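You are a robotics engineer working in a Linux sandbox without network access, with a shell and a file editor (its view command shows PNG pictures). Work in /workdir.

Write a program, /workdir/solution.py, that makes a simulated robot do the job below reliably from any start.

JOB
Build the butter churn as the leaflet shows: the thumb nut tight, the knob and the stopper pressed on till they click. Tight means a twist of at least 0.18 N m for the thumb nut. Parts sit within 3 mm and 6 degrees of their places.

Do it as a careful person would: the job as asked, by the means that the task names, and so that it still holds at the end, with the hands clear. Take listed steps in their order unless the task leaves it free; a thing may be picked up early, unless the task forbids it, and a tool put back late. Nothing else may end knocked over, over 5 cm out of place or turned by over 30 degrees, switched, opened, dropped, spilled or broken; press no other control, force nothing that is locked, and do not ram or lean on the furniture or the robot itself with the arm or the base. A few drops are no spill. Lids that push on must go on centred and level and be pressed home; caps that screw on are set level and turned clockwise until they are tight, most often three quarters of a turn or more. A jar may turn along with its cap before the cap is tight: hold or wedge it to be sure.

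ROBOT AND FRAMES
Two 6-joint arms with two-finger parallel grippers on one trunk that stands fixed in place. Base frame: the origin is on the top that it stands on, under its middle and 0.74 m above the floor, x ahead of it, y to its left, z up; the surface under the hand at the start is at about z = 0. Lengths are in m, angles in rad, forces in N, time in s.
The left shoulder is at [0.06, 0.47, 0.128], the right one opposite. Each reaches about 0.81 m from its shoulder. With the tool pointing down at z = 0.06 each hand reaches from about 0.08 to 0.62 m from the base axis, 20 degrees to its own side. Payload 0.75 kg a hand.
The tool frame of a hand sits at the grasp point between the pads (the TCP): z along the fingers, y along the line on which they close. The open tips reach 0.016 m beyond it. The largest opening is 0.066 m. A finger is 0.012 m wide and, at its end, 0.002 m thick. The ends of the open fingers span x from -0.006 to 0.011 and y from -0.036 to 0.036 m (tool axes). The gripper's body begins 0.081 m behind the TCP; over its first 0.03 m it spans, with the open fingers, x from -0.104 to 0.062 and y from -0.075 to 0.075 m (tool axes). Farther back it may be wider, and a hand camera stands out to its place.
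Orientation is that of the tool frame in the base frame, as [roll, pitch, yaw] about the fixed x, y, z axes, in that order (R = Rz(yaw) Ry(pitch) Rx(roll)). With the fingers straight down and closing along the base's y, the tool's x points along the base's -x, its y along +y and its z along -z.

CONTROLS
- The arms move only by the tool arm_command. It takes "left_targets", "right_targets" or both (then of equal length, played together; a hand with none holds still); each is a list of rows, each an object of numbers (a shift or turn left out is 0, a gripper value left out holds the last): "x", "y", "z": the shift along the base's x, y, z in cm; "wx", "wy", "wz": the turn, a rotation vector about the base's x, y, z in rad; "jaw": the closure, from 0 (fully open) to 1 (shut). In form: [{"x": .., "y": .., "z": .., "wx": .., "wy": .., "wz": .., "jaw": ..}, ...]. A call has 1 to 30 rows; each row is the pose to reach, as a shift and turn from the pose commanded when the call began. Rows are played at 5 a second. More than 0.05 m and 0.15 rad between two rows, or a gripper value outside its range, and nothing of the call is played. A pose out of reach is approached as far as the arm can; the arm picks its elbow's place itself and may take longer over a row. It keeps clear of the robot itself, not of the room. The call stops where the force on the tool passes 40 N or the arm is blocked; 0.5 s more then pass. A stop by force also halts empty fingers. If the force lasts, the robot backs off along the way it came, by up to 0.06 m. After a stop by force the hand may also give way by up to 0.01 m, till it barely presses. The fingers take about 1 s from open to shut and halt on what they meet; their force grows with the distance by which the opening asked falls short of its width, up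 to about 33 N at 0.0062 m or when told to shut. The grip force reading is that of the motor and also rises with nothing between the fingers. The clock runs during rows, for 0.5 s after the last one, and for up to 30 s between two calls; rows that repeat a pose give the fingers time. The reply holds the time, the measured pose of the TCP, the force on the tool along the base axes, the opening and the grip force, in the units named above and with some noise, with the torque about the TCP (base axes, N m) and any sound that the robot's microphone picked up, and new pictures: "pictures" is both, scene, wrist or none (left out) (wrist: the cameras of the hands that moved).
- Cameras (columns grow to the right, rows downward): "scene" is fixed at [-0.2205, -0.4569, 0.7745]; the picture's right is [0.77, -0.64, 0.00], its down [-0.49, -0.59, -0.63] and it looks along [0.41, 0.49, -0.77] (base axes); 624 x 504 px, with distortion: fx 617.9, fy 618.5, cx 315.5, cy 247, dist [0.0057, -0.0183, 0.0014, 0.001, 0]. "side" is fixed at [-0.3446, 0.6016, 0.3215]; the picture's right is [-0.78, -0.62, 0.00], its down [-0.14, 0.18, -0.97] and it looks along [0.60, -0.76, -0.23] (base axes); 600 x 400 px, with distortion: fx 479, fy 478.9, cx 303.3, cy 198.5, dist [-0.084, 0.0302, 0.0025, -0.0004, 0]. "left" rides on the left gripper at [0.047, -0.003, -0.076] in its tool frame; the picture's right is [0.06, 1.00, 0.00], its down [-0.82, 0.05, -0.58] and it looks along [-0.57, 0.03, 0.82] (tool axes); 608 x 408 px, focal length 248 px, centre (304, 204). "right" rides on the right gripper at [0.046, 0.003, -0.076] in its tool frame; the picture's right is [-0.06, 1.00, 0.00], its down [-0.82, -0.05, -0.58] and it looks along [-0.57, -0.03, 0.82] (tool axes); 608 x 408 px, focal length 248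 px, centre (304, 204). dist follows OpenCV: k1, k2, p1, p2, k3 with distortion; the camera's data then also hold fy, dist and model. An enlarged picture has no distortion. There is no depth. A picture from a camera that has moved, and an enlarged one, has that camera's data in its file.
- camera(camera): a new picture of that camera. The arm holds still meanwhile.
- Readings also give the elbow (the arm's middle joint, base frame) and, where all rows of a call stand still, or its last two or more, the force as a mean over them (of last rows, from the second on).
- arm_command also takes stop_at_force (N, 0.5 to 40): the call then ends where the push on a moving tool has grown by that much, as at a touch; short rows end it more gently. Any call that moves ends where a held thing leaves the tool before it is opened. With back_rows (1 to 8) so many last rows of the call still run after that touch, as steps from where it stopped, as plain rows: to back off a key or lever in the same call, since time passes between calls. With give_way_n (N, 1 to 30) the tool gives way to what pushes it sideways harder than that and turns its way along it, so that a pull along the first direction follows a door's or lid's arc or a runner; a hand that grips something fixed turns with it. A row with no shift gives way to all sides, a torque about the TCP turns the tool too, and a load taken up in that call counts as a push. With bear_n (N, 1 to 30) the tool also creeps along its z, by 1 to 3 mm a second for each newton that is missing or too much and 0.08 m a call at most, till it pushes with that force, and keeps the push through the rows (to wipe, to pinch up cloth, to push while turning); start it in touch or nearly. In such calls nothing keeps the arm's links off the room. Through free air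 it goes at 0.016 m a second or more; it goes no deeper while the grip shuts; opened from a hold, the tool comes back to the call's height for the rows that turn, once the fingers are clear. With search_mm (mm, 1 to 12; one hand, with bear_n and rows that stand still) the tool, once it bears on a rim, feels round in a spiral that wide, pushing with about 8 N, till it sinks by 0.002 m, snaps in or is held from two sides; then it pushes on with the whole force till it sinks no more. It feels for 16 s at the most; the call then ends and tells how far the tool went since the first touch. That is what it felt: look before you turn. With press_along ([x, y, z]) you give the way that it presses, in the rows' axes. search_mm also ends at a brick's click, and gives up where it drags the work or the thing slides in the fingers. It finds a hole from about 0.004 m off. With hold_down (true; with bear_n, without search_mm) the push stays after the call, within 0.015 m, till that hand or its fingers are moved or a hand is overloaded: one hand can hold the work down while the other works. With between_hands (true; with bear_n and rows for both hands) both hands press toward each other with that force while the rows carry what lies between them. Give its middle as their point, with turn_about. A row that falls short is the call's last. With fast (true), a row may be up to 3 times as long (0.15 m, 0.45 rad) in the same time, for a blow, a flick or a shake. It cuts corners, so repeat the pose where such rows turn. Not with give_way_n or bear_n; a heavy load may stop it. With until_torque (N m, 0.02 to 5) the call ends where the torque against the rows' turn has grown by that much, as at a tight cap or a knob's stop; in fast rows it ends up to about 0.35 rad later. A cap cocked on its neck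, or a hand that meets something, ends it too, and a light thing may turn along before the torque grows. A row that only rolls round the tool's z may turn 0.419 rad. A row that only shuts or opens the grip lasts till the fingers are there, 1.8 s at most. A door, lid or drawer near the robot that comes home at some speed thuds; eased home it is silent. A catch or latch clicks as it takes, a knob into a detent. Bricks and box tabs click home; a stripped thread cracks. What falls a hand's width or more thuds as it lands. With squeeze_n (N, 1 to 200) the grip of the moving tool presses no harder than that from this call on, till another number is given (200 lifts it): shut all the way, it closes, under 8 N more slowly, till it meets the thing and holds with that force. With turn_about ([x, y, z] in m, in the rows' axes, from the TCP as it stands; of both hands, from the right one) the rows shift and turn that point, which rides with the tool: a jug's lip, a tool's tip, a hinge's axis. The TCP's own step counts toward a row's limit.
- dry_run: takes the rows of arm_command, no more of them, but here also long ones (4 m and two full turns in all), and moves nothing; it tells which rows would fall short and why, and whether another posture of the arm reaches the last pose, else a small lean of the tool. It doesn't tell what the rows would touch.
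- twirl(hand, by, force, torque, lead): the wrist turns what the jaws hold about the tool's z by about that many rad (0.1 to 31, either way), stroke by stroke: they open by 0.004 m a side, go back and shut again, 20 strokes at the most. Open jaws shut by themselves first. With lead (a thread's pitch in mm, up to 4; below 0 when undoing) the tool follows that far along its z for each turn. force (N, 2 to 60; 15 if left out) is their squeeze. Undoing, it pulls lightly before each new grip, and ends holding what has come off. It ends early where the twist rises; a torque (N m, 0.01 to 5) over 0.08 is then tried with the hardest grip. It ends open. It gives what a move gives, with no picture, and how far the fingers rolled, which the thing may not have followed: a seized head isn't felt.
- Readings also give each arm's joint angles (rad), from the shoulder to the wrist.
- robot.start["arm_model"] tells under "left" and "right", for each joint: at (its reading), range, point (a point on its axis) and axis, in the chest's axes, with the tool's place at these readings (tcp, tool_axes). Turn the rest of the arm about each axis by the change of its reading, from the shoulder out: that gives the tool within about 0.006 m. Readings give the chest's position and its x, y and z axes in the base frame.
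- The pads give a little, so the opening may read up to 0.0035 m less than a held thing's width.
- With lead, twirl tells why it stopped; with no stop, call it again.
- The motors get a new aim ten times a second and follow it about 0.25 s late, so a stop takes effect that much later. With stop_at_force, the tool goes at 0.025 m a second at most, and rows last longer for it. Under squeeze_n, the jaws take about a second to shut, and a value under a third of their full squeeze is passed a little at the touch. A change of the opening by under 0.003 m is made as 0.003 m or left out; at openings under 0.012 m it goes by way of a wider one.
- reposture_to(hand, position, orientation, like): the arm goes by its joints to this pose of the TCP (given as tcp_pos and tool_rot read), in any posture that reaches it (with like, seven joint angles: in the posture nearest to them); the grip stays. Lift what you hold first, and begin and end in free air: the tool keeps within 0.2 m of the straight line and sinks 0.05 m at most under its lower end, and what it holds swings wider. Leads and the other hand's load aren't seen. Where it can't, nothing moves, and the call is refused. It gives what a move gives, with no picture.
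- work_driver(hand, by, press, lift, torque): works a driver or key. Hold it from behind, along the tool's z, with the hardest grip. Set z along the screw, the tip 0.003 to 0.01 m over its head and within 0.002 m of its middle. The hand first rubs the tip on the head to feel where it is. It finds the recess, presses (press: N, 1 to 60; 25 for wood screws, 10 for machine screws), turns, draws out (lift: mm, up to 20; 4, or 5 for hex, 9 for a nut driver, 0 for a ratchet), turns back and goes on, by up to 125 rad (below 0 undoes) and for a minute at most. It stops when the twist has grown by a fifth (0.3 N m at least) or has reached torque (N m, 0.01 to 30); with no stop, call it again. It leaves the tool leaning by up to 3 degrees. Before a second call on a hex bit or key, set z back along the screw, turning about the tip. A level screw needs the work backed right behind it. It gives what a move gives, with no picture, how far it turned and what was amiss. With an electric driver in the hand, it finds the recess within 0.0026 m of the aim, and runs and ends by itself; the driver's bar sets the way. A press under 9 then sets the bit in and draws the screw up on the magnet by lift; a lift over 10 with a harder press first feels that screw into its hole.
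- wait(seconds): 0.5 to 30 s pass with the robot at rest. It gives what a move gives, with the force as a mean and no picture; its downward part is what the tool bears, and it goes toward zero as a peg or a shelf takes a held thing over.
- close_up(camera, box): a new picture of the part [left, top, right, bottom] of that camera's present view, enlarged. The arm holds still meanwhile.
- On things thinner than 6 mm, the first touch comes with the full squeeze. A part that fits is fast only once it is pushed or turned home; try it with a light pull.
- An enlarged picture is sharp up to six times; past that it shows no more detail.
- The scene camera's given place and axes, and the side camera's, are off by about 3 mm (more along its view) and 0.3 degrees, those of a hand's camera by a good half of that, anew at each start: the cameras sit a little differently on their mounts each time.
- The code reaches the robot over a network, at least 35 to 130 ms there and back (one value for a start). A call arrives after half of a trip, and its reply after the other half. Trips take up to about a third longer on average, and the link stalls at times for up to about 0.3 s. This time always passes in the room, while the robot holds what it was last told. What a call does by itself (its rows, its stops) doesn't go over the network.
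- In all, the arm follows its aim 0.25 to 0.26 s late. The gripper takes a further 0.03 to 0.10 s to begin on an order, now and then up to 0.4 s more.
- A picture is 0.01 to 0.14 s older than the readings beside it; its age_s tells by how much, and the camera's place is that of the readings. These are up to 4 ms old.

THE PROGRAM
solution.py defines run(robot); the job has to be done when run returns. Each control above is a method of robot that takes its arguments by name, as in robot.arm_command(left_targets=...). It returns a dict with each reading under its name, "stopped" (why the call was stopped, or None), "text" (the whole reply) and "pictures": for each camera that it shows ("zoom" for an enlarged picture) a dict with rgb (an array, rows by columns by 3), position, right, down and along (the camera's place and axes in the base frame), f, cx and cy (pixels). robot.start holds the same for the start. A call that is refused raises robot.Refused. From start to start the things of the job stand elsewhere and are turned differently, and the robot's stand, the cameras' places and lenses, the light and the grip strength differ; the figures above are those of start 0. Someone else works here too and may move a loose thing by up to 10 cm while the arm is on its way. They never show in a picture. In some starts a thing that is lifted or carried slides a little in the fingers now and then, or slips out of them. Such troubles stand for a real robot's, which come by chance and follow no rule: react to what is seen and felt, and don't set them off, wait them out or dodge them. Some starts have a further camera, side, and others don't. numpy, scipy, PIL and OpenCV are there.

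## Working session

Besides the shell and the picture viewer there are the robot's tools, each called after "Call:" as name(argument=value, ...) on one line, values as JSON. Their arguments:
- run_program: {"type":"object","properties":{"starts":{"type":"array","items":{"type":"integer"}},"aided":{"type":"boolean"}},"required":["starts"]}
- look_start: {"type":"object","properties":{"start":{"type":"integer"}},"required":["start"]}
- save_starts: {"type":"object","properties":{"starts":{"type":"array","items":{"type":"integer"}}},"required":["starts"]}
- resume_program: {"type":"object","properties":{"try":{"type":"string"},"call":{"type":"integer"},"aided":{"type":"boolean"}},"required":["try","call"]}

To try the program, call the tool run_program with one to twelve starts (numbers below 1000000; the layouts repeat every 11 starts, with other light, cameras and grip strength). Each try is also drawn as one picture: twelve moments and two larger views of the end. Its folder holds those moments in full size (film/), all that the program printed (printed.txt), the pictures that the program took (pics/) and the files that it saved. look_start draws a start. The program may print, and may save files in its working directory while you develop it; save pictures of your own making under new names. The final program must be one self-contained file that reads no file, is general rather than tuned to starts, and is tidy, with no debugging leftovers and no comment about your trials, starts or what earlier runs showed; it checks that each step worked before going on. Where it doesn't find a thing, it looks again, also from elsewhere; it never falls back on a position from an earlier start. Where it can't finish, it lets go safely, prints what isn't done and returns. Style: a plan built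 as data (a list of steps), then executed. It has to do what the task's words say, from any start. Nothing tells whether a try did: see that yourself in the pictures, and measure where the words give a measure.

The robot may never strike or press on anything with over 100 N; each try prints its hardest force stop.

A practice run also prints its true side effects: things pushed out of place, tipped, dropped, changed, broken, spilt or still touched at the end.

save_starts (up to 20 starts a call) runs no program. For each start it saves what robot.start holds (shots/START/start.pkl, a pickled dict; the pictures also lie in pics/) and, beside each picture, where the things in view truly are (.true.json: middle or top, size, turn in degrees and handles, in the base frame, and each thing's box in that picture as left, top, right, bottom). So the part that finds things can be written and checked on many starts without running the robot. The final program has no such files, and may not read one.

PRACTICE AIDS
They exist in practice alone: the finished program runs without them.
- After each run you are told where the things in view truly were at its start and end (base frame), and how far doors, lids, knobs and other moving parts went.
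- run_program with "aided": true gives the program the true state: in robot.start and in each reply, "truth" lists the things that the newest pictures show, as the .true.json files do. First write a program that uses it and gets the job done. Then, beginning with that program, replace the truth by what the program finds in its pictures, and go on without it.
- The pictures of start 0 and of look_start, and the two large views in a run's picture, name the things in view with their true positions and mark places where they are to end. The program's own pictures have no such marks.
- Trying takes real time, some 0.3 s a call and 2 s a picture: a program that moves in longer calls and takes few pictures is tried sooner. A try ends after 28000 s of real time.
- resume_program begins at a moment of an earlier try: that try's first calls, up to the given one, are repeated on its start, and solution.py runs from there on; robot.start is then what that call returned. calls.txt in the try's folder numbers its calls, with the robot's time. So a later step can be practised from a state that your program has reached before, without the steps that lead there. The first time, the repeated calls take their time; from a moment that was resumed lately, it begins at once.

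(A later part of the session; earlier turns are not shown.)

```bash
cd /workdir && cat src/c_shapes.py src/e_vision.py
```

```text
# ---------------------------------------------------------------- shapes (in mm, foot at z = 0)

def hexagon(across_flats, first=30):
    angles = (np.arange(6) * 60 + first) * DEG
    return np.stack([np.cos(angles), np.sin(angles)], 1) * across_flats / np.sqrt(3)


def bar(start, end, width, angle=0.0):
    corners = np.array([[start, -width / 2], [end, -width / 2], [end, width / 2], [start, width / 2]])
    return corners @ turn(UP * angle)[:2, :2].T


def disc(radius, x=0.0, y=0.0):
    angles = np.arange(24) * 15 * DEG
    return np.stack([x + radius * np.cos(angles), y + radius * np.sin(angles)], 1)


class Shape:
    """A turned body, given by its outline in (radius, height), with upright prisms added and cut out.
    face holds the height and the radii of the circles by which it is best picked out from above; colour its
    ranges of hue, saturation and value; period the angle after which it repeats, if it isn't round."""

    GRID = 0.1 * MM

    def __init__(self, outline, face, colour=None, prisms=(), holes=(), period=None):
        self.outline = np.array(outline, float) * MM
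        self.prisms = [(np.array(p) * MM, low * MM, high * MM) for p, low, high in prisms]
        self.holes = [(np.array(p) * MM, low * MM, high * MM) for p, low, high in holes]
        self.face, self.face_radii = UP * face[0] * MM, np.array(face[1:]) * MM
        self.colour, self.period = colour, period
        self.height = max([self.outline[:, 1].max()] + [high for _, _, high in self.prisms])
        self.radius = max([self.outline[:, 0].max()] + [np.linalg.norm(p, axis=1).max() for p, _, _ in self.prisms])
        section = np.zeros((int(self.height / self.GRID) + 8, int(self.radius / self.GRID) + 8), np.uint8)
        cv2.fillPoly(section, [np.round(self.outline / self.GRID + [0, 3]).astype(np.int32)], 1)
        self.section = cv2.erode(section, np.ones((5, 5), np.uint8)).astype(bool)
        self.spacing = float(np.clip(self.radius / 22, 0.5 * MM, 2 * MM))
        self.creases = self.find_creases()

    @staticmethod
    def stroke(start, end, spacing):
        count = max(1, round(np.linalg.norm(end - start) / spacing))
        shares = (np.arange(count)[:, None] + 0.5) / count
        return np.hstack([start + shares * (end - start), np.tile(unit(end - start), (count, 1))])

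    def find_creases(self):
        """Points and directions along all the sharp edges."""
        runs = unit(np.roll(self.outline, -1, 0) - self.outline)
        edges = []
        for (radius, z), out, back in zip(self.outline, runs, np.roll(runs, 1, 0)):
            if radius > 0 and back[0] * out[1] - back[1] * out[0] > np.sin(10 * DEG):
                angles = np.linspace(0, 2 * np.pi, max(48, int(2 * np.pi * radius / self.spacing)), endpoint=False)
                c, s = np.cos(angles), np.sin(angles)
                edges.append(np.stack([radius * c, radius * s, z + 0 * c, -s, c, 0 * c], 1))
        for corners, low, high in self.prisms + self.holes:
            for a, b in zip(corners, np.roll(corners, -1, 0)):
                edges += [self.stroke(np.r_[a, z], np.r_[b, z], min(self.spacing, 0.7 * MM)) for z in (low, high)]
                if len(corners) <= 6:
                    edges.append(self.stroke(np.r_[a, low], np.r_[a, high], max(self.spacing, (high - low) / 30)))
        edges = np.vstack(edges)
        return edges[~self.contains(edges[:, :3])]

    def contours(self, eye):
        """Points and directions along the lines where the turned body curves out of sight."""
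        edges = [np.zeros((0, 6))]
        for a, b in zip(self.outline, np.roll(self.outline, -1, 0)):
            outward, upward = unit(np.array([b[1] - a[1], a[0] - b[0]]))
            if outward < 0.3:
                continue
            cosine = (outward * a[0] - upward * (eye[2] - a[1])) / (outward * np.hypot(*eye[:2]) + 1e-12)
            if abs(cosine) < 1:
                for angle in np.arctan2(eye[1], eye[0]) + np.array([-1, 1]) * np.arccos(cosine):
                    ends = [np.array([r * np.cos(angle), r * np.sin(angle), z]) for r, z in (a, b)]
                    edges.append(self.stroke(*ends, self.spacing / max(0.3, np.hypot(*unit(eye)[:2]))))
        return np.vstack(edges)

    @staticmethod
    def in_prism(points, corners, low, high, margin):
        sides = np.roll(corners, -1, 0) - corners
        normals = unit(np.stack([sides[:, 1], -sides[:, 0]], 1))
        inside = (points[:, 2] > low - margin) & (points[:, 2] < high + margin)
        inside[inside] = (points[inside, :2] @ normals.T < (corners * normals).sum(1) + margin).all(1)
        return inside

    def contains(self, points):
        radii = np.hypot(points[:, 0], points[:, 1])
        near = (radii < self.radius) & (points[:, 2] > 0) & (points[:, 2] < self.height)
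        points = points[near]
        inside = self.section[(points[:, 2] / self.GRID + 3.5).astype(int), (radii[near] / self.GRID + 0.5).astype(int)]
        for prism in self.prisms:
            inside |= self.in_prism(points, *prism, -0.15 * MM)
        for hole in self.holes:
            inside &= ~self.in_prism(points, *hole, 0.15 * MM)
        near[near] = inside
        return near

    def hides(self, points, eye):
        """Which of the points this body hides from the eye, both in its own frame."""
        rays = unit(eye - points)
        rise = np.where(np.abs(rays[:, 2]) < 0.05, 0.05, rays[:, 2])
        ends = np.sort((np.array([0, self.height]) - points[:, 2:]) / rise[:, None], 1)
        closest = -(points[:, :2] * rays[:, :2]).sum(1) / ((rays[:, :2] ** 2).sum(1) + 1e-9)
        chord = self.radius / (np.hypot(rays[:, 0], rays[:, 1]) + 1e-9)
        first = np.maximum(np.maximum(ends[:, 0], closest - chord), 0)
        last = np.maximum(np.minimum(ends[:, 1], closest + chord), first)
        depths = first[:, None] + (last - first)[:, None] * np.linspace(0.02, 1, 70) ** 1.6
        probes = points[:, None] + depths[..., None] * rays[:, None]
        return self.contains(probes.reshape(-1, 3)).reshape(len(points), -1).any(1)

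    def edges(self, eye):
        edges = np.vstack([self.creases, self.contours(eye)])
        return edges[~self.hides(edges[:, :3], eye)]

    def likeness(self, rgb):
        """Which of these colours could be this body's."""
        hue, saturation, value = np.moveaxis(cv2.cvtColor(np.float32(rgb) / 255, cv2.COLOR_RGB2HSV), -1, 0)
        if self.colour is None:
            return np.ones_like(hue)
        (first, last), (palest, fullest), (darkest, brightest) = self.colour
        return np.float32(((hue - first) % 360 <= last - first) & (saturation >= palest) & (saturation <= fullest)
                          & (value >= darkest) & (value <= brightest))


# ---------------------------------------------------------------- pictures

class View:
    """A picture with its camera; things are given by their poses in the camera's frame."""

    def __init__(self, picture):
        self.rgb = picture["rgb"]
        axes = np.stack([picture["right"], picture["down"], picture["along"]], 1)
        self.given = pose(picture["position"], Rotation.from_matrix(axes).as_matrix())
        self.focal = np.array([picture["f"], picture.get("fy", picture["f"])])
        self.centre = np.array([picture["cx"], picture["cy"]]) - 0.5
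        self.distortion = np.array(picture.get("dist", np.zeros(5)), float)
        self.size = np.array(self.rgb.shape[1::-1])
        self.free = np.ones(self.rgb.shape[:2], np.uint8)
        self.image = 16 * np.sqrt(self.rgb.astype(np.float32) + 4)
        self.tensor = gradient_tensor(self.image, 0.9)
        self.layer_sets = {}
        self.faint = max(0.7, 2.0 * float(np.sqrt(np.median(self.tensor[..., 0] + self.tensor[..., 2]))))

    def project(self, points):
        flat = points[..., :2] / np.maximum(points[..., 2:], 1e-3)
        if self.distortion.any():
            k1, k2, p1, p2, k3 = self.distortion[:5]
            x, y = np.clip(flat[..., 0], -1.5, 1.5), np.clip(flat[..., 1], -1.5, 1.5)
            r2 = x * x + y * y
            radial = 1 + r2 * (k1 + r2 * (k2 + r2 * k3))
            flat = np.stack([x * radial + 2 * p1 * x * y + p2 * (r2 + 2 * x * x),
                             y * radial + p1 * (r2 + 2 * y * y) + 2 * p2 * x * y], -1)
        return flat * self.focal + self.centre

    def cover(self, outlines):
        """Leaves out what lies behind these outlines."""
        polygons = [np.round(self.project(outline)).astype(np.int32) for outline in outlines]
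        for polygon in polygons:
            cv2.fillPoly(self.free, [polygon], 0)
        cv2.polylines(self.free, polygons, True, 0, int(4 + self.focal[0] / 120))

    def shows(self, pixels):
        inside = ((pixels > 2) & (pixels < self.size - 3)).all(-1)
        cells = np.clip(np.round(pixels), 0, self.size - 1).astype(int)
        return inside & (self.free[cells[..., 1], cells[..., 0]] > 0)

    def sample(self, layer, pixels):
        pixels = pixels.astype(np.float32)
        return cv2.remap(layer, pixels[..., 0], pixels[..., 1], cv2.INTER_LINEAR, borderMode=cv2.BORDER_REPLICATE)

    def edge_strength(self, pixels, normals):
        """The contrast across lines with these normals, less the contrast along them."""
        xx, xy, yy = np.moveaxis(self.sample(self.tensor, pixels), -1, 0)
        across = normals[..., 0] ** 2 * xx + 2 * normals[..., 0] * normals[..., 1] * xy + normals[..., 1] ** 2 * yy
        return np.sqrt(np.maximum(across - 3 * (xx + yy - across), 0))

    def layers(self, size):
        """For each of 18 directions, the clearest edge across it in a square round each pixel, with a border."""
        if size not in self.layer_sets:
            layers = []
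            for strength in directed_strengths(self.tensor):
                layer = np.where(self.free > 0, strength / (strength + 2 * self.faint), np.float32(0.25))
                layers.append(np.pad(cv2.dilate(layer, np.ones((size, size), np.uint8)), 1, constant_values=0.25))
            self.layer_sets[size] = np.array(layers)
        return self.layer_sets[size]


def directed_strengths(tensor):
    xx, xy, yy = np.moveaxis(tensor, -1, 0)
    for angle in np.arange(18) * 10 * DEG:
        across = np.float32(np.cos(angle) ** 2 * xx + np.sin(2 * angle) * xy + np.sin(angle) ** 2 * yy)
        yield np.sqrt(np.maximum(across - 3 * (xx + yy - across), 0))


def gradient_tensor(image, blur):
    smooth = cv2.GaussianBlur(image, (0, 0), blur)
    dx, dy = (cv2.Scharr(smooth, cv2.CV_32F, *order) / 32 for order in ((1, 0), (0, 1)))
    return np.stack([(dx * dx).mean(-1), (dx * dy).mean(-1), (dy * dy).mean(-1)], -1)


def visible_edges(shape, placed, blinds=()):
    """The edges of a shape that the camera can see past the blinds, a list of (shape, pose, anchor).
    A blind with an anchor goes along as the shape's face moves from there."""
    edges = shape.edges(inverse(placed)[:3, 3])
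    for blind, where, anchor in blinds:
        where = where if anchor is None else shifted(where, apply(placed, shape.face) - anchor)
        if len(edges):
            edges = edges[~blind.hides(apply(inverse(where) @ placed, edges[:, :3]), inverse(where)[:3, 3])]
    return edges


def trace(view, edges, placed):
    """Pixels and normals of the edges in a view, and which of them it shows."""
    points = apply(placed, edges[:, :3])
    pixels = view.project(points)
    along = view.project(points + 1e-4 * edges[:, 3:] @ placed[:3, :3].T) - pixels
    length = np.linalg.norm(along, axis=1) * points[:, 2] / view.focal[0] / 1e-4
    return pixels, unit(along[:, ::-1] * [1, -1]), view.shows(pixels) & (length > 0.15) & (points[:, 2] > 0.01)


def edge_matches(view, edges, placed, pivot, reach):
    """For each edge point the picture's edges along its normal, and how it moves with the pose's six freedoms."""
    pixels, normals, shown = trace(view, edges, placed)
    pixels, normals, points = pixels[shown], normals[shown], edges[shown, :3]
    if len(points) < 8:
        return None
    offsets = np.arange(-np.ceil(reach), np.ceil(reach) + 0.1, 0.5)
    probes = pixels[:, None] + offsets[:, None] * normals[:, None]
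    strength = view.edge_strength(probes, normals[:, None]) * view.shows(probes)
    before, middle, after = strength[:, :-2], strength[:, 1:-1], strength[:, 2:]
    peaks = np.where((middle > before) & (middle >= after), middle, 0)
    peaks *= peaks > 0.25 * cv2.dilate(peaks, np.ones((1, 9), np.uint8))
    best = np.argsort(-peaks, 1)[:, :5]
    places = offsets[1:-1] + 0.25 * (before - after) / np.minimum(before - 2 * middle + after, -1e-6)
    peaks, places = np.take_along_axis(peaks, best, 1), np.take_along_axis(places, best, 1)
    moves = [np.tile(axis, (len(points), 1)) for axis in np.eye(3)] + [np.cross(axis, points - pivot) for axis in np.eye(3)]
    slopes = [((view.project(apply(placed, points + 1e-5 * move)) - pixels) * normals).sum(1) / 1e-5 for move in moves]
    return np.where(peaks > 0, places, 0), peaks ** 2 / (peaks ** 2 + view.faint ** 2), np.stack(slopes, 1)


class Fit:
    """A pose, the share of the shape's edges in view that the picture bears out, their number, and their share of all."""

    def __init__(self, placed, score=0.0, count=0, share=0.0):
        self.pose, self.score, self.count, self.share = placed, score, count, share


def refine(view, shape, guess, doubt, reach=4.0, blinds=(), prior=None, pivot=None):
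    """Moves a shape till its edges lie on the picture's. doubt holds the spreads (x, y, z and three turns about
    the pivot) by which it may differ from the prior pose; reach is how many pixels off the guess may be."""
    prior = guess if prior is None else prior
    pivot = shape.face if pivot is None else pivot
    stiffness = np.diag(1 / np.square(doubt))
    millimetre = MM * view.focal[0] / max(apply(guess, pivot)[2], 0.02)
    finest = max(0.7, 0.1 * millimetre)
    placed = guess
    for lap, spreads in enumerate((np.geomspace(max(reach / 2, 1.7 * finest), 1.7 * finest, 8),
                                   finest * np.array([1.7, 1.4, 1.2, 1.2]), [finest] * 4)):
        if lap < 2:
            edges = visible_edges(shape, placed, blinds)
        matches = edge_matches(view, edges, placed, pivot, 2.5 * spreads[0] + 1)
        if matches is None:
            return Fit(guess)
        places, strengths, slopes = matches
        back = inverse(placed) @ prior
        pull = np.r_[apply(back, pivot) - pivot, turn_vector(back[:3, :3])]
        step = np.zeros(6)
        for spread in spreads:
            weights = strengths * np.exp(-0.5 * ((places - (slopes @ step)[:, None]) / spread) ** 2)
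            score = float(weights.max(1).mean())
            weights *= strengths / (weights.sum(1, keepdims=True) + 0.15)
            weights *= min(1.0, 80 / len(places)) / (spread ** 2 + (0.25 * millimetre) ** 2)
            step = np.linalg.solve(slopes.T @ (weights.sum(1)[:, None] * slopes) + stiffness,
                                   slopes.T @ (weights * places).sum(1) + stiffness @ pull)
        placed = placed @ pose(pivot + step[:3], turn(step[3:])) @ pose(-pivot)
    return Fit(placed, score, len(places), len(places) / len(edges))


def face_matches(view, shape, guess, span, slack, keep):
    """Looks over the plane of a shape's face for its circles and colour, up to span from the guess and slack
    nearer or farther; gives the likeliest poses."""
    middle, radius = apply(guess, shape.face), shape.face_radii[0]
    distance = np.linalg.norm(middle)
    cell = max(min(radius / 22, 0.8 * MM), 0.7 * distance / view.focal[0], span / 280)
    steps = int(slack / distance * radius / cell + 0.5)
    scales = 1 + np.arange(-steps, steps + 1) * cell / radius
    border, half = int(radius * scales[-1] / cell) + 2, int(span / cell)
    ticks = np.arange(-half - border, half + border + 1) * cell
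    pixels = view.project(apply(guess, np.stack([*np.meshgrid(ticks, ticks), np.zeros((len(ticks),) * 2)], -1) + shape.face))
    image = view.sample(cv2.GaussianBlur(view.image, (0, 0), max(0.3, 0.4 * cell * view.focal[0] / distance)), pixels)
    shown = cv2.erode(np.float32(view.shows(pixels)), np.ones((3, 3), np.uint8))
    width = 2 * half + 1
    scores = np.zeros((len(scales), width, width), np.float32)
    for angle, strength in zip(np.arange(18) * 10 * DEG, directed_strengths(gradient_tensor(image, 0.8))):
        layer = np.float32(shown * strength / (strength + 2.5 * view.faint) + 0.12 * (1 - shown))
        spokes = np.outer(np.r_[shape.face_radii, -shape.face_radii], [np.cos(angle), np.sin(angle)]) / cell
        for score, scale in zip(scores, scales):
            for column, row in np.round(spokes * scale).astype(int) + border:
                score += layer[row:row + width, column:column + width]
    band = np.zeros((2 * border + 1,) * 2, np.float32)
    cv2.circle(band, (border, border), int(0.8 * radius / cell), 1.0, 1)
    likeness = cv2.filter2D(shown * shape.likeness(image ** 2 / 256 - 4) + 0.5 * (1 - shown), -1, band / band.sum())
    scores *= 0.1 + likeness[border:-border, border:-border]
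    found = []
    for _ in range(keep):
        index, row, column = np.unravel_index(scores.argmax(), scores.shape)
        seen = apply(guess, shape.face + [(column - half) * cell, (row - half) * cell, 0])
        found.append((shifted(guess, seen / scales[index] - middle), shifted(guess, seen - middle)))
        gap = 3 if span < 30 * MM else int(min(radius, 8 * MM) / cell)
        scores[:, max(row - gap, 0):row + gap + 1, max(column - gap, 0):column + gap + 1] = 0
    return found


def slide(view, shape, placed, span, spin, blinds, keep, hinge=None):
    """Shifts a shape sideways, or tips it about a hinge, and turns it about its axis; gives the best fits."""
    scale = view.focal[0] / max(apply(placed, UP * shape.height)[2], 0.03)
    step = max(min(span / 12, 1.5 * MM), 1.5 / scale, 0.25 * MM)
    layers = view.layers(2 * int(step * scale / 2) + 1)
    ticks = np.arange(-int(span / step), int(span / step) + 1) * step
    shifts = np.stack([*np.meshgrid(ticks, ticks), np.zeros((len(ticks),) * 2)], -1).reshape(-1, 3) @ placed[:3, :3].T
    notch = np.clip(1.3 * step / shape.radius, 1.5 * DEG, 5 * DEG)
    notches = int(min(spin, shape.period / 2) / notch + 0.5) if shape.period else 0
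    angles = np.arange(-notches, notches + 1) * notch
    scores = np.zeros((len(angles), len(shifts)))
    for index, angle in enumerate(angles):
        if index % 7 == 0:
            edges = visible_edges(shape, spun(placed, angles[index:index + 7].mean()), blinds)
            edges = edges[::1 + len(edges) // 400]
        _, normals, shown = trace(view, edges, spun(placed, angle))
        levers = 1.0 if hinge is None else (edges[shown, 2, None, None] - hinge[2]) / (shape.face - hinge)[2]
        pixels = view.project(apply(spun(placed, angle), edges[shown, :3])[:, None] + levers * shifts)
        cells = np.clip(pixels + 1.5, 0, view.size + 1).astype(int)
        bins = np.round(np.arctan2(normals[shown, 1], normals[shown, 0]) / (10 * DEG)).astype(int) % 18
        scores[index] = layers[bins[:, None], cells[..., 1], cells[..., 0]].sum(0) / (shown.sum() + 10)
    scores = scores.reshape(len(angles), len(ticks), len(ticks))
    found = []
    for _ in range(keep):
        index, row, column = np.unravel_index(scores.argmax(), scores.shape)
        shift = shifts[row * len(ticks) + column]
        moved = shifted(placed, shift) if hinge is None else tipped(placed, hinge, shape.face, shift)
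        found.append(Fit(spun(moved, angles[index]), scores.max()))
        scores[np.abs(angles - angles[index]) < 4.5 * notch, max(row - 2, 0):row + 3, max(column - 2, 0):column + 3] = 0
    return found


def edge_search(view, shape, guess, span, blinds, keep):
    """Slides a shape over a wide area, tile by tile; gives the likeliest poses."""
    tiles = int(np.ceil(span / (30 * MM)))
    ticks = (2 * np.arange(tiles) + 1 - tiles) * span / tiles
    fits = [fit for x in ticks for y in ticks for fit in slide(view, shape, guess @ pose([x, y, 0]), span / tiles, 0, blinds, 2)]
    return [fit.pose for fit in sorted(fits, key=lambda fit: -fit.score)[:keep]]


def colour_share(view, shape, placed):
    """How much of what shows of a shape's face has its colour."""
    pixels = view.project(apply(placed, np.c_[disc(0.8 * shape.face_radii[0]), np.zeros(24)] + shape.face))
    shown = view.shows(pixels)
    return shape.likeness(view.sample(view.rgb, pixels[None]))[0, shown].sum() / max(shown.sum(), 6)


def locate(view, shape, guess, span, slack, tilt, spin=0.0, blinds=(), keep=3, hinge=None):
    """Fits of a shape up to span beside the guess, slack above or below it, tilt and spin away, the best first."""
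    if span <= 8 * MM:
        starts = [(fit.pose, guess) for fit in slide(view, shape, guess, span, spin, blinds, keep, hinge) + [Fit(guess)]]
    else:
        if len(shape.face_radii):
            starts = [pair for pair in face_matches(view, shape, guess, span, slack, keep) if colour_share(view, shape, pair[0]) > 0.4]
        else:
            starts = [(start, start) for start in edge_search(view, shape, guess, span, blinds, keep)]
        if shape.period:
            starts = [(slide(view, shape, start, 1.5 * MM, spin, blinds, 1)[0].pose, prior) for start, prior in starts]
    doubt = [span / 2, span / 2, slack / 2, tilt, tilt, np.clip(spin / 2, 0.005, 0.1)]
    lever = 0.5 * shape.height * tilt + slack * shape.radius / guess[2, 3]
    fits = [refine(view, shape, start, doubt, 4 + view.focal[0] * lever / start[2, 3], blinds, pose(prior[:3, 3], start[:3, :3]))
            for start, prior in starts]
    return sorted(fits, key=lambda fit: -fit.score)
```

```bash
cd /workdir && cat src/f_hand.py src/g_plan.py src/h_bench.py
```

```text
# ---------------------------------------------------------------- hands and things

OFFSET_DOUBT = np.array([0.7, 0.7, 0.7, 3.0, 2.0, 3.0]) * DEG
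FINGER_BALLS = np.array([(3, 1, 11, 6), (1, 4, -6, 11), (-2, 9, -30, 19), (-4, 12, -60, 25)]) * MM
BODY_BALLS = np.array([(0, 50, -98, 27), (0, -50, -98, 27), (0, 0, -110, 35), (44, 0, -90, 22), (-50, 0, -103, 24),
                       (-84, 0, -103, 24), (0, 0, -155, 42), (0, 0, -200, 45)]) * MM


class Snapshot:
    """A hand camera's frame at a past moment; it follows what is learnt about the joints' offsets."""

    def __init__(self, hand):
        self.hand, self.joints = hand, hand.joints

    @property
    def pose(self):
        return self.hand.chain.forward(self.joints + self.hand.offsets) @ inverse(self.hand.mount)


class Thing:
    """A part, known in the frame of the snapshot that showed it or of the hand that holds it.
    foot is the height at which it stands, stay the number of times it has moved, hinge a point about which it can lean."""

    def __init__(self, name, foot):
        self.name, self.shape, self.foot = name, SHAPES[name.split()[-1]], foot
        self.frame = self.local = self.hinge = None
        self.stay = 0

    @property
    def pose(self):
        placed = self.frame.pose @ self.local
        return placed if isinstance(self.frame, Hand) or self.hinge is not None else upright(placed, self.shape.face)

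    @property
    def centre(self):
        return apply(self.pose, self.shape.face)

    def place(self, frame, placed):
        self.frame, self.local = frame, inverse(frame.pose) @ placed

    def surroundings(self, margin, lowest=0.0):
        """Points on a cylinder round the thing, from a height up."""
        circle = disc(self.shape.radius + margin)
        return apply(self.pose, [(x, y, z) for x, y in circle for z in (lowest, self.shape.height + margin / 2)])


class Hand(Arm):
    """An arm with its gripper and camera. mount is the tool's pose in the camera's frame."""

    def __init__(self, link, side):
        super().__init__(link, side)
        view = View(link.robot.start["pictures"][side])
        self.given_mount = inverse(view.given) @ self.pose
        self.mount = refine(view, Fingers(self.opening), self.given_mount, [2 * MM] * 3 + [0.004] * 3, 16).pose
        self.focal, self.size = view.focal[0], view.size
        self.sightings = []
        self.held = None

    def box_round(self, points):
        points = apply(self.mount @ inverse(self.pose), points)
        pixels = np.clip(points[:, :2] / np.maximum(points[:, 2:], 1e-3) * self.focal + self.size / 2, 0, self.size)
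        size = self.size * np.clip((np.ptp(pixels, axis=0) / self.size).max(), 1 / 6, 1)
        corner = np.clip((pixels.min(0) + pixels.max(0) - size) / 2, 0, self.size - size)
        return [int(value) for value in np.r_[corner, corner + size]]

    def look(self, points=None):
        """A new view, enlarged as far as still shows these points."""
        box = None if points is None else self.box_round(points)
        if box is None or box[2] - box[0] > 0.85 * self.size[0]:
            view = View(self.link.call("camera", camera=self.side)["pictures"][self.side])
        else:
            view = View(self.link.call("close_up", camera=self.side, box=box)["pictures"]["zoom"])
        joints = self.chain.solve(view.given @ self.given_mount, self.joints)
        self.joints = self.joints if joints is None else joints
        view.frame = Snapshot(self)
        view.cover([apply(self.mount, outline) for outline in Fingers(self.opening).outlines])
        return view

    def note(self, thing):
        """Learns from a thing that was just seen standing at its height."""
        self.sightings.append((thing.frame.joints, thing.local, thing.shape, thing.foot, (thing.name, thing.stay)))
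        del self.sightings[:-60]
        self.calibrate()

    def calibrate(self):
        """Finds the joint offsets with which the sightings stand upright, at their heights and each in one place."""
        stays = sorted({sighting[-1] for sighting in self.sightings})
        places = np.zeros((len(stays), 2))
        for outlier in (np.inf, 10, 4, 3):
            stiffness = np.r_[OFFSET_DOUBT ** -2, np.full(places.size, 1e-3)]
            normal, pull = np.diag(stiffness), stiffness * np.r_[self.offsets, np.zeros(places.size)]
            for joints, local, shape, foot, stay in self.sightings:
                index = stays.index(stay)
                tool, jacobian = self.chain.forward(joints + self.offsets, True)
                camera = tool @ inverse(self.mount)
                point, axis = apply(camera @ local, shape.face), (camera @ local)[:3, 2]
                slopes = np.zeros((5, len(pull)))
                slopes[:3, :6] = jacobian[:3] + np.cross(jacobian[3:].T, point - tool[:3, 3]).T
                slopes[3:, :6] = np.cross(jacobian[3:].T, axis).T[:2]
                slopes[:2, 6 + 2 * index:8 + 2 * index] = -np.eye(2)
                ray, distance = unit(point - camera[:3, 3]), np.linalg.norm(point - camera[:3, 3])
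                blur = (0.1 * MM + 0.0007 * distance) / max([*shape.face_radii, 6 * MM])
                weights = np.eye(5) / (2 * blur + 0.2 * DEG)
                weights[:3, :3] = ((np.eye(3) - np.outer(ray, ray)) / (0.7 * MM + 0.003 * distance)
                                   + np.outer(ray, ray) / (0.8 * MM + (blur + 0.003) * distance))
                error = weights @ np.r_[point - np.r_[places[index], foot + shape.face[2]], axis[:2]]
                slopes = weights @ slopes
                trust = 1 / (1 + error @ error / outlier ** 2)
                normal += trust * slopes.T @ slopes
                pull += trust * slopes.T @ error
            step = np.linalg.solve(normal, -pull)
            self.offsets = self.offsets + step[:6]
            places += step[6:].reshape(-1, 2)

    def balls(self, joints=None, opening=None):
        """Centres and radii of balls that fill the hand, its forearm and what it holds."""
        joints = (self.joints if joints is None else joints) + self.offsets
        finger = FINGER_BALLS + [0, (self.opening if opening is None else opening) / 2, 0, 0]
        balls = np.vstack([finger, finger * [1, -1, 1, 1], BODY_BALLS])
        if self.held:
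            creases = self.held.shape.creases
            points = apply(self.held.local, np.vstack([creases[::len(creases) // 40, :3], np.zeros(3)]))
            balls = np.vstack([balls, np.c_[points, np.full(len(points), 2 * MM)]])
        balls[:, :3] = apply(self.chain.forward(joints), balls[:, :3])
        forearm = np.linspace(self.chain.joint_point(joints, 2), self.chain.joint_point(joints, 4), 7)
        return np.vstack([balls, np.c_[forearm, np.full(7, 35 * MM)]])


# ---------------------------------------------------------------- the plan (lengths in mm, angles in degrees)

@dataclass(frozen=True)
class Grip:
    """How a part is taken: the height of the fingertips over its foot, its width there, the leans and sways of the
    hand in order of choice, and, if they matter, the hand's possible yaws and its best one from the part's heading."""
    tips: float
    width: float
    leans: tuple = (18, 24, 12, 6, 0, -10)
    yaws: tuple = ()
    facing: float = None
    sways: tuple = (0,)
    squeeze: float = 20
    pad: float = 2.5


@dataclass(frozen=True)
class Survey:
    """A hand finds parts, the plainest first, from lookouts that are given as x and the distance to its own side."""
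    hand: str
    parts: tuple
    lookouts: tuple
    kind = "survey"


@dataclass(frozen=True)
class Shift:
    """The pot is slid by its rim, if need be, to within the x and y where both hands reach it well."""
    hand: str
    low: tuple
    high: tuple
    kind = "shift"


@dataclass(frozen=True)
class Gate:
    """A close fit: the part that sets its place, the height at which it begins, how well a part has to be centred on
    it and how deep it goes before it counts as in. If the held part hides much of the guide, the stack is followed
    by a landmark, and the guide itself only if enough of it peeps out."""
    guide: str
    height: float
    tolerance: float = 0.8
    depth: float = 3.5
    landmark: str = None
    peeps: bool = False


@dataclass(frozen=True)
class Step:
    """A part goes through its gates to a seat with its foot at a height over the table, radius from the guide's axis.
    It is let go drop above that. key is its angle to the shaft's flats, heading the way it had best point.
    To see the stack, the hand first stands ahead of it or beside it."""
    part: str
    hand: str
    grip: Grip
    foot: float
    gates: tuple
    radius: float = 0.0
    drop: float = 1.0
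    key: float = None
    heading: float = None
    ahead: float = 25.0
    beside: float = 0.0
    kind: str = "set"


ACROSS_FLATS = tuple(range(30, 360, 60))
DASHER = Grip(15.5, 26.2, yaws=ACROSS_FLATS)
CRANK = Grip(4, 24, (18, 24, 12, 6, 0), (-20, -10, 0, 10, 20), 5, (0, 5, 9, -5, -9))
SHOULDER = Gate("shaft", 145)
STUD = Gate("shaft", 174, 0.6, landmark="lid")
PIN = Gate("crank", 168.5, depth=6.5, landmark="lid", peeps=True)
TRAY_LOOKOUTS = ((150, 240), (250, 280), (190, 150), (200, 360), (280, 130), (270, 380))
POT_LOOKOUTS = ((200, 50), (230, 130), (230, -40), (290, 40), (170, 170))
TRAYS = {"left": Survey("left", ("lid", "lower dasher", "upper dasher", "stopper"), TRAY_LOOKOUTS),
         "right": Survey("right", ("nut", "crank", "bush", "spacer", "knob", "shaft", "washer"), TRAY_LOOKOUTS)}
RECENTRE_POT = Shift("right", (186, -74), (240, 3))

PLAN = [
    TRAYS["left"],
    Survey("right", ("pot",), POT_LOOKOUTS),
    TRAYS["right"],
    Shift("right", (193, -66), (232, -5)),
    Step("shaft", "right", Grip(100, 12, (0, 5, 10), ACROSS_FLATS, squeeze=33), 20, (Gate("pot", 37),), drop=0, ahead=0),
    RECENTRE_POT,
    Step("lower dasher", "left", DASHER, 42.5, (SHOULDER,), drop=35, key=0, ahead=45),
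    Step("spacer", "right", Grip(4, 24), 66.5, (SHOULDER,), drop=22),
    Step("upper dasher", "left", DASHER, 80.5, (SHOULDER,), drop=3, key=0, ahead=45),
    Step("lid", "left", Grip(19.5, 34, (20, 25, 15), tuple(range(0, 360, 10)), 50), 107.5,
         (Gate("shaft", 145, 1.5), Gate("pot", 115.6, 1.0, landmark="shaft")), heading=25, ahead=0, beside=125),
    Step("bush", "right", Grip(13, 30), 123.7, (SHOULDER, Gate("lid", 135.5))),
    Step("stopper", "left", Grip(14, 24), 114.5, (Gate("lid", 124.5),), radius=34.6, drop=2, kind="press"),
    Step("crank", "right", CRANK, 145, (Gate("shaft", 156),), key=30),
    Step("washer", "right", Grip(-2, 22, squeeze=33), 157, (replace(STUD, peeps=True),), drop=8),
    Step("nut", "right", Grip(5.5, 28.8, (0,), pad=0.5), 160, (STUD,), kind="screw"),
    Step("knob", "right", Grip(14, 23), 155, (PIN,), radius=55, drop=4, kind="press"),
]

# The heights at which the parts stand at first, and the radius and height of the holders that some stand on.
FEET = {"pot": 0, "shaft": 4, "lower dasher": 4, "spacer": 4, "upper dasher": 4, "lid": 4, "bush": 4, "stopper": 4,
        "crank": 4, "washer": 14, "nut": 4, "knob": 4}
HOLDERS = {"shaft": (17, 22), "washer": (8, 17)}
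LOOKOUT_HEIGHT = 225
REST = (200, 300, 240)


# ---------------------------------------------------------------- finding things and moving among them

LEAST_SCORE = {"shaft": 0.3, "washer": 0.42, "lower dasher": 0.3, "upper dasher": 0.3, "lid": 0.35, "crank": 0.4}
CLEARANCE = 15 * MM
SIDE_ROOM = 582 * MM
LEVELS = np.array([0, 80, 110, 140, 170, 200, 240, 280, 320]) * MM


def fence_gap(balls):
    """How far the balls stay from the slanted space at the back, where the leaflet stands."""
    x, y, z, radius = np.moveaxis(balls, -1, 0)
    return np.max([(0.33 + 0.5 * z - x) / np.hypot(1, 0.5), np.abs(y + 0.05) - 0.26, z - 0.27], 0) - radius


def column_gap(balls, top, radius):
    radial = np.linalg.norm(balls[..., :2] - top[:2], axis=-1) - radius
    above = balls[..., 2] - top[2]
    return np.where((radial > 0) & (above > 0), np.hypot(radial, above), np.maximum(radial, above)) - balls[..., 3]


class Bench:
    """The hands, the things, and the stack of those that are built together."""

    def __init__(self, robot):
        self.link = Link(robot)
        self.hands = {side: Hand(self.link, side) for side in ("left", "right")}
        self.things = {name: Thing(name, foot * MM) for name, foot in FEET.items()}
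        self.stack = [self.things["pot"]]
        self.holders = []

    def other(self, hand):
        return self.hands["left" if hand.side == "right" else "right"]

    @property
    def base(self):
        """The part by which the stack is best found."""
        return self.things["lid" if self.things["lid"] in self.stack else "pot"]

    @property
    def top(self):
        return max(member.foot + member.shape.height for member in self.stack)

    def standing(self):
        return [thing for thing in self.things.values() if isinstance(thing.frame, Snapshot)]

    def columns(self, spared=()):
        """The top and the radius of a column round each thing that stands and each empty holder."""
        return self.holders + [(thing.pose[:3, 3] + UP * thing.shape.height, thing.shape.radius)
                               for thing in self.standing() if thing not in spared]

    def gaps(self, hand, path, spared=(), opening=None):
        """For each obstacle, how far the hand stays from it at each point of a path."""
        balls = np.array([hand.balls(joints, opening) for joints in path])
        theirs = self.other(hand).balls()
        between = np.linalg.norm(balls[..., None, :3] - theirs[:, :3], axis=-1) - balls[..., None, 3] - theirs[:, 3]
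        _, y, z, radius = np.moveaxis(balls, -1, 0)
        gaps = [fence_gap(balls), between.min(-1), z - radius + 10 * MM, SIDE_ROOM - np.abs(y) - radius]
        return np.array(gaps + [column_gap(balls, *column) for column in self.columns(spared)]).min(-1)

    def route(self, hand, goal, opening):
        """The lowest clear way to a pose: straight up, across, and straight down."""
        origin = hand.pose
        rises, drops = (np.unique(np.maximum(LEVELS - end[2, 3], 0)) for end in (origin, goal))
        for rise, drop in sorted(itertools.product(rises, drops), key=sum):
            over = hand.solve(shifted(goal, UP * drop))
            if over is None:
                continue
            try:
                path = hand.line(shifted(origin, UP * rise), 30 * MM) if rise else [hand.joints]
                path += hand.arc(path[-1], over) + (hand.line(goal, 25 * MM, over) if drop else [])
            except Setback:
                continue
            gaps = self.gaps(hand, [hand.joints] + path, opening=max(opening or 0, hand.opening))
            if (gaps.min(1) > np.minimum(CLEARANCE, gaps[:, [0, -1]].min(1)) - 3 * MM).all() and hand.permits(path):
                return path
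        raise Setback(f"the {hand.side} hand has no clear way to {np.round(goal[:3, 3], 3)}")

    def travel(self, hand, goal, opening=None):
        if not hand.follow(self.route(hand, goal, opening), opening):
            raise hand.fell_short()

    def stand_at(self, hand, x, side, z):
        position = np.array([x, side if hand.side == "left" else -side, z]) * MM
        if hand.held:
            position[2] += hand.held.local[2, 3]
        self.travel(hand, pose(position, hand_rotation(0, 12 * DEG)), None if hand.held else WIDEST)

    def rest(self, hand):
        if np.linalg.norm(np.abs(hand.pose[:3, 3]) - np.array(REST) * MM) > 30 * MM:
            self.stand_at(hand, *REST)

    def blinds(self, view, thing, alone=False):
        """What may hide a thing in a view, as it moves alone or with its stack."""
        camera, held = inverse(view.frame.pose), view.frame.hand.held
        if thing is held:
            return []
        others = [other for other in self.stack if other.frame and other is not thing and (thing in self.stack or other.name == "pot")]
        anchor = apply(camera, thing.centre) if others and thing in self.stack and not alone else None
        return [(other.shape, camera @ other.pose, anchor) for other in others] + ([(held.shape, camera @ held.pose, None)] if held else [])

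    def match(self, view, thing, guess, span, slack, tilt, spin, alone=False):
        """The best fit of a thing near a guess in the base frame."""
        blinds, hinge = self.blinds(view, thing, alone), thing.hinge if alone else None
        fits = locate(view, thing.shape, inverse(view.frame.pose) @ guess, span, slack, tilt, spin, blinds, hinge=hinge)
        return max(fits, key=lambda fit: fit.score * fit.count / (fit.count + 15), default=Fit(guess))

    @staticmethod
    def holds_up(thing, fit):
        return fit.score > LEAST_SCORE.get(thing.name, 0.45) and fit.count > 25

    def see(self, view, thing, span, slack, tilt, spin=0.0, alone=False):
        """Finds a thing again near where it was, moved alone or with its stack; tells whether it is there."""
        fit = self.match(view, thing, thing.pose, span, slack, tilt, spin, alone)
        if not self.holds_up(thing, fit):
            return False
        if alone:
            thing.place(view.frame, view.frame.pose @ fit.pose)
        else:
            self.shift_with(thing, view.frame, view.frame.pose @ fit.pose)
        return True

    def sight(self, hand, thing, span, spin=0.0):
        """Looks anew at a standing thing and learns from it; tells whether it is there."""
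        before = thing.centre
        view = hand.look(thing.surroundings(min(span, 15 * MM), max(thing.shape.face[2] - 70 * MM, 0)))
        if not any(self.see(view, thing, reach, 8 * MM, 2 * DEG, spin) for reach in (span, 8 * MM)):
            return False
        self.see(view, thing, 2 * MM, 8 * MM, 3 * DEG, min(spin, 6 * DEG))
        thing.stay += np.linalg.norm((thing.centre - before)[:2]) > 25 * MM
        hand.note(thing)
        return True

    def glance(self, hand):
        """Where this hand sees the middle of the stack; what the other hand knows of it stays as it is."""
        known = [(member, member.frame, member.local) for member in self.stack]
        seen, centre = self.sight(hand, self.base, 30 * MM), self.base.centre
        for member, frame, local in known:
            member.frame, member.local = frame, local
        if not seen:
            raise Setback("the churn isn't seen from the side")
        return centre

    def is_free(self, thing, placed):
        """Whether a thing could stand at this place, where no other known one does."""
        taken = [(top, 20 * MM) for top, _ in self.holders]
        taken += [(other.pose[:3, 3], max(20 * MM, 0.7 * other.shape.outline[:, 0].max())) for other in self.standing() if other is not thing]
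        return thing in self.stack or all(np.linalg.norm((placed[:3, 3] - place)[:2]) > reach for place, reach in taken)

    def likely_places(self, views, thing):
        """The poses at which a thing may stand in these (view, middle, span), the likeliest first."""
        found = []
        for view, middle, span in views:
            camera = view.frame.pose
            guess = inverse(camera) @ pose([*middle, thing.foot])
            for fit in locate(view, thing.shape, guess, span, 6 * MM, 2 * DEG, np.pi, self.blinds(view, thing), int(span / 0.025)):
                placed = upright(camera @ fit.pose, thing.shape.face)
                if fit.score > 0.22 and fit.share > 0.4 and self.is_free(thing, placed):
                    found.append((fit.score * fit.share, placed))
        places = []
        for _, placed in sorted(found, key=lambda pair: -pair[0]):
            if all(np.linalg.norm((placed - other)[:3, 3]) > 10 * MM for other in places):
                places.append(placed)
        return places

    def pick_out(self, hand, views, thing):
        """Looks closer at the likeliest places of a thing in wide views; tells whether it is at one of them."""
        best = None
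        for placed in self.likely_places(views, thing)[:3]:
            trial = Thing(thing.name, thing.foot)
            trial.place(Snapshot(hand), placed)
            view = hand.look(trial.surroundings(8 * MM))
            spin = np.pi if thing.shape.radius < 20 * MM else 8 * DEG
            closer = self.match(view, thing, placed, 4 * MM, 16 * MM, 3 * DEG, spin)
            if self.holds_up(thing, closer) and (best is None or closer.score > best[0].score):
                best = closer, view.frame
                if closer.score > LEAST_SCORE.get(thing.name, 0.45) + 0.1:
                    break
        if best:
            self.shift_with(thing, best[1], best[1].pose @ best[0].pose)
            thing.stay += 1
            hand.note(thing)
        return best is not None

    def shift_with(self, thing, frame, placed):
        """Sets a thing's pose; if it is in the stack, the whole stack goes along."""
        if thing in self.stack and thing.frame:
            shift = apply(placed, thing.shape.face) - thing.centre
            for member in self.stack:
                member.place(frame, shifted(member.pose, shift))
        thing.place(frame, placed)

    def search(self, hand, things, lookouts):
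        """Goes from one lookout to the next till all these things are found; tells whether they were."""
        self.rest(self.other(hand))
        for lookout in lookouts:
            try:
                self.stand_at(hand, *lookout, LOOKOUT_HEIGHT)
            except Setback:
                continue
            middle = hand.pose[:2, 3] + [0.02, 0]
            views = [(hand.look(), middle, 0.16)]
            things = [thing for thing in things if not self.pick_out(hand, views, thing)]
            if any(thing.shape.radius < 20 * MM for thing in things):
                tiles = [middle + 0.1 * np.array(step) for step in itertools.product((-1, 0, 1), repeat=2)]
                views = [(hand.look(np.c_[disc(0.07, *tile), np.full(24, 0.015)]), tile, 0.055) for tile in tiles]
                things = [thing for thing in things if thing.shape.radius > 20 * MM or not self.pick_out(hand, views, thing)]
            if not things:
                return True
        return False

    def survey(self, step):
        """Finds anew those parts of a survey that aren't built in yet."""
        things = [self.things[name] for name in step.parts if self.things[name] not in self.stack[1:]]
        for thing in things:
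            thing.frame = thing.local = None
        self.search(self.hands[step.hand], things, step.lookouts)

    def find_churn(self, hand):
        if not self.search(hand, [self.base], POT_LOOKOUTS):
            raise Setback("the churn isn't found")
```

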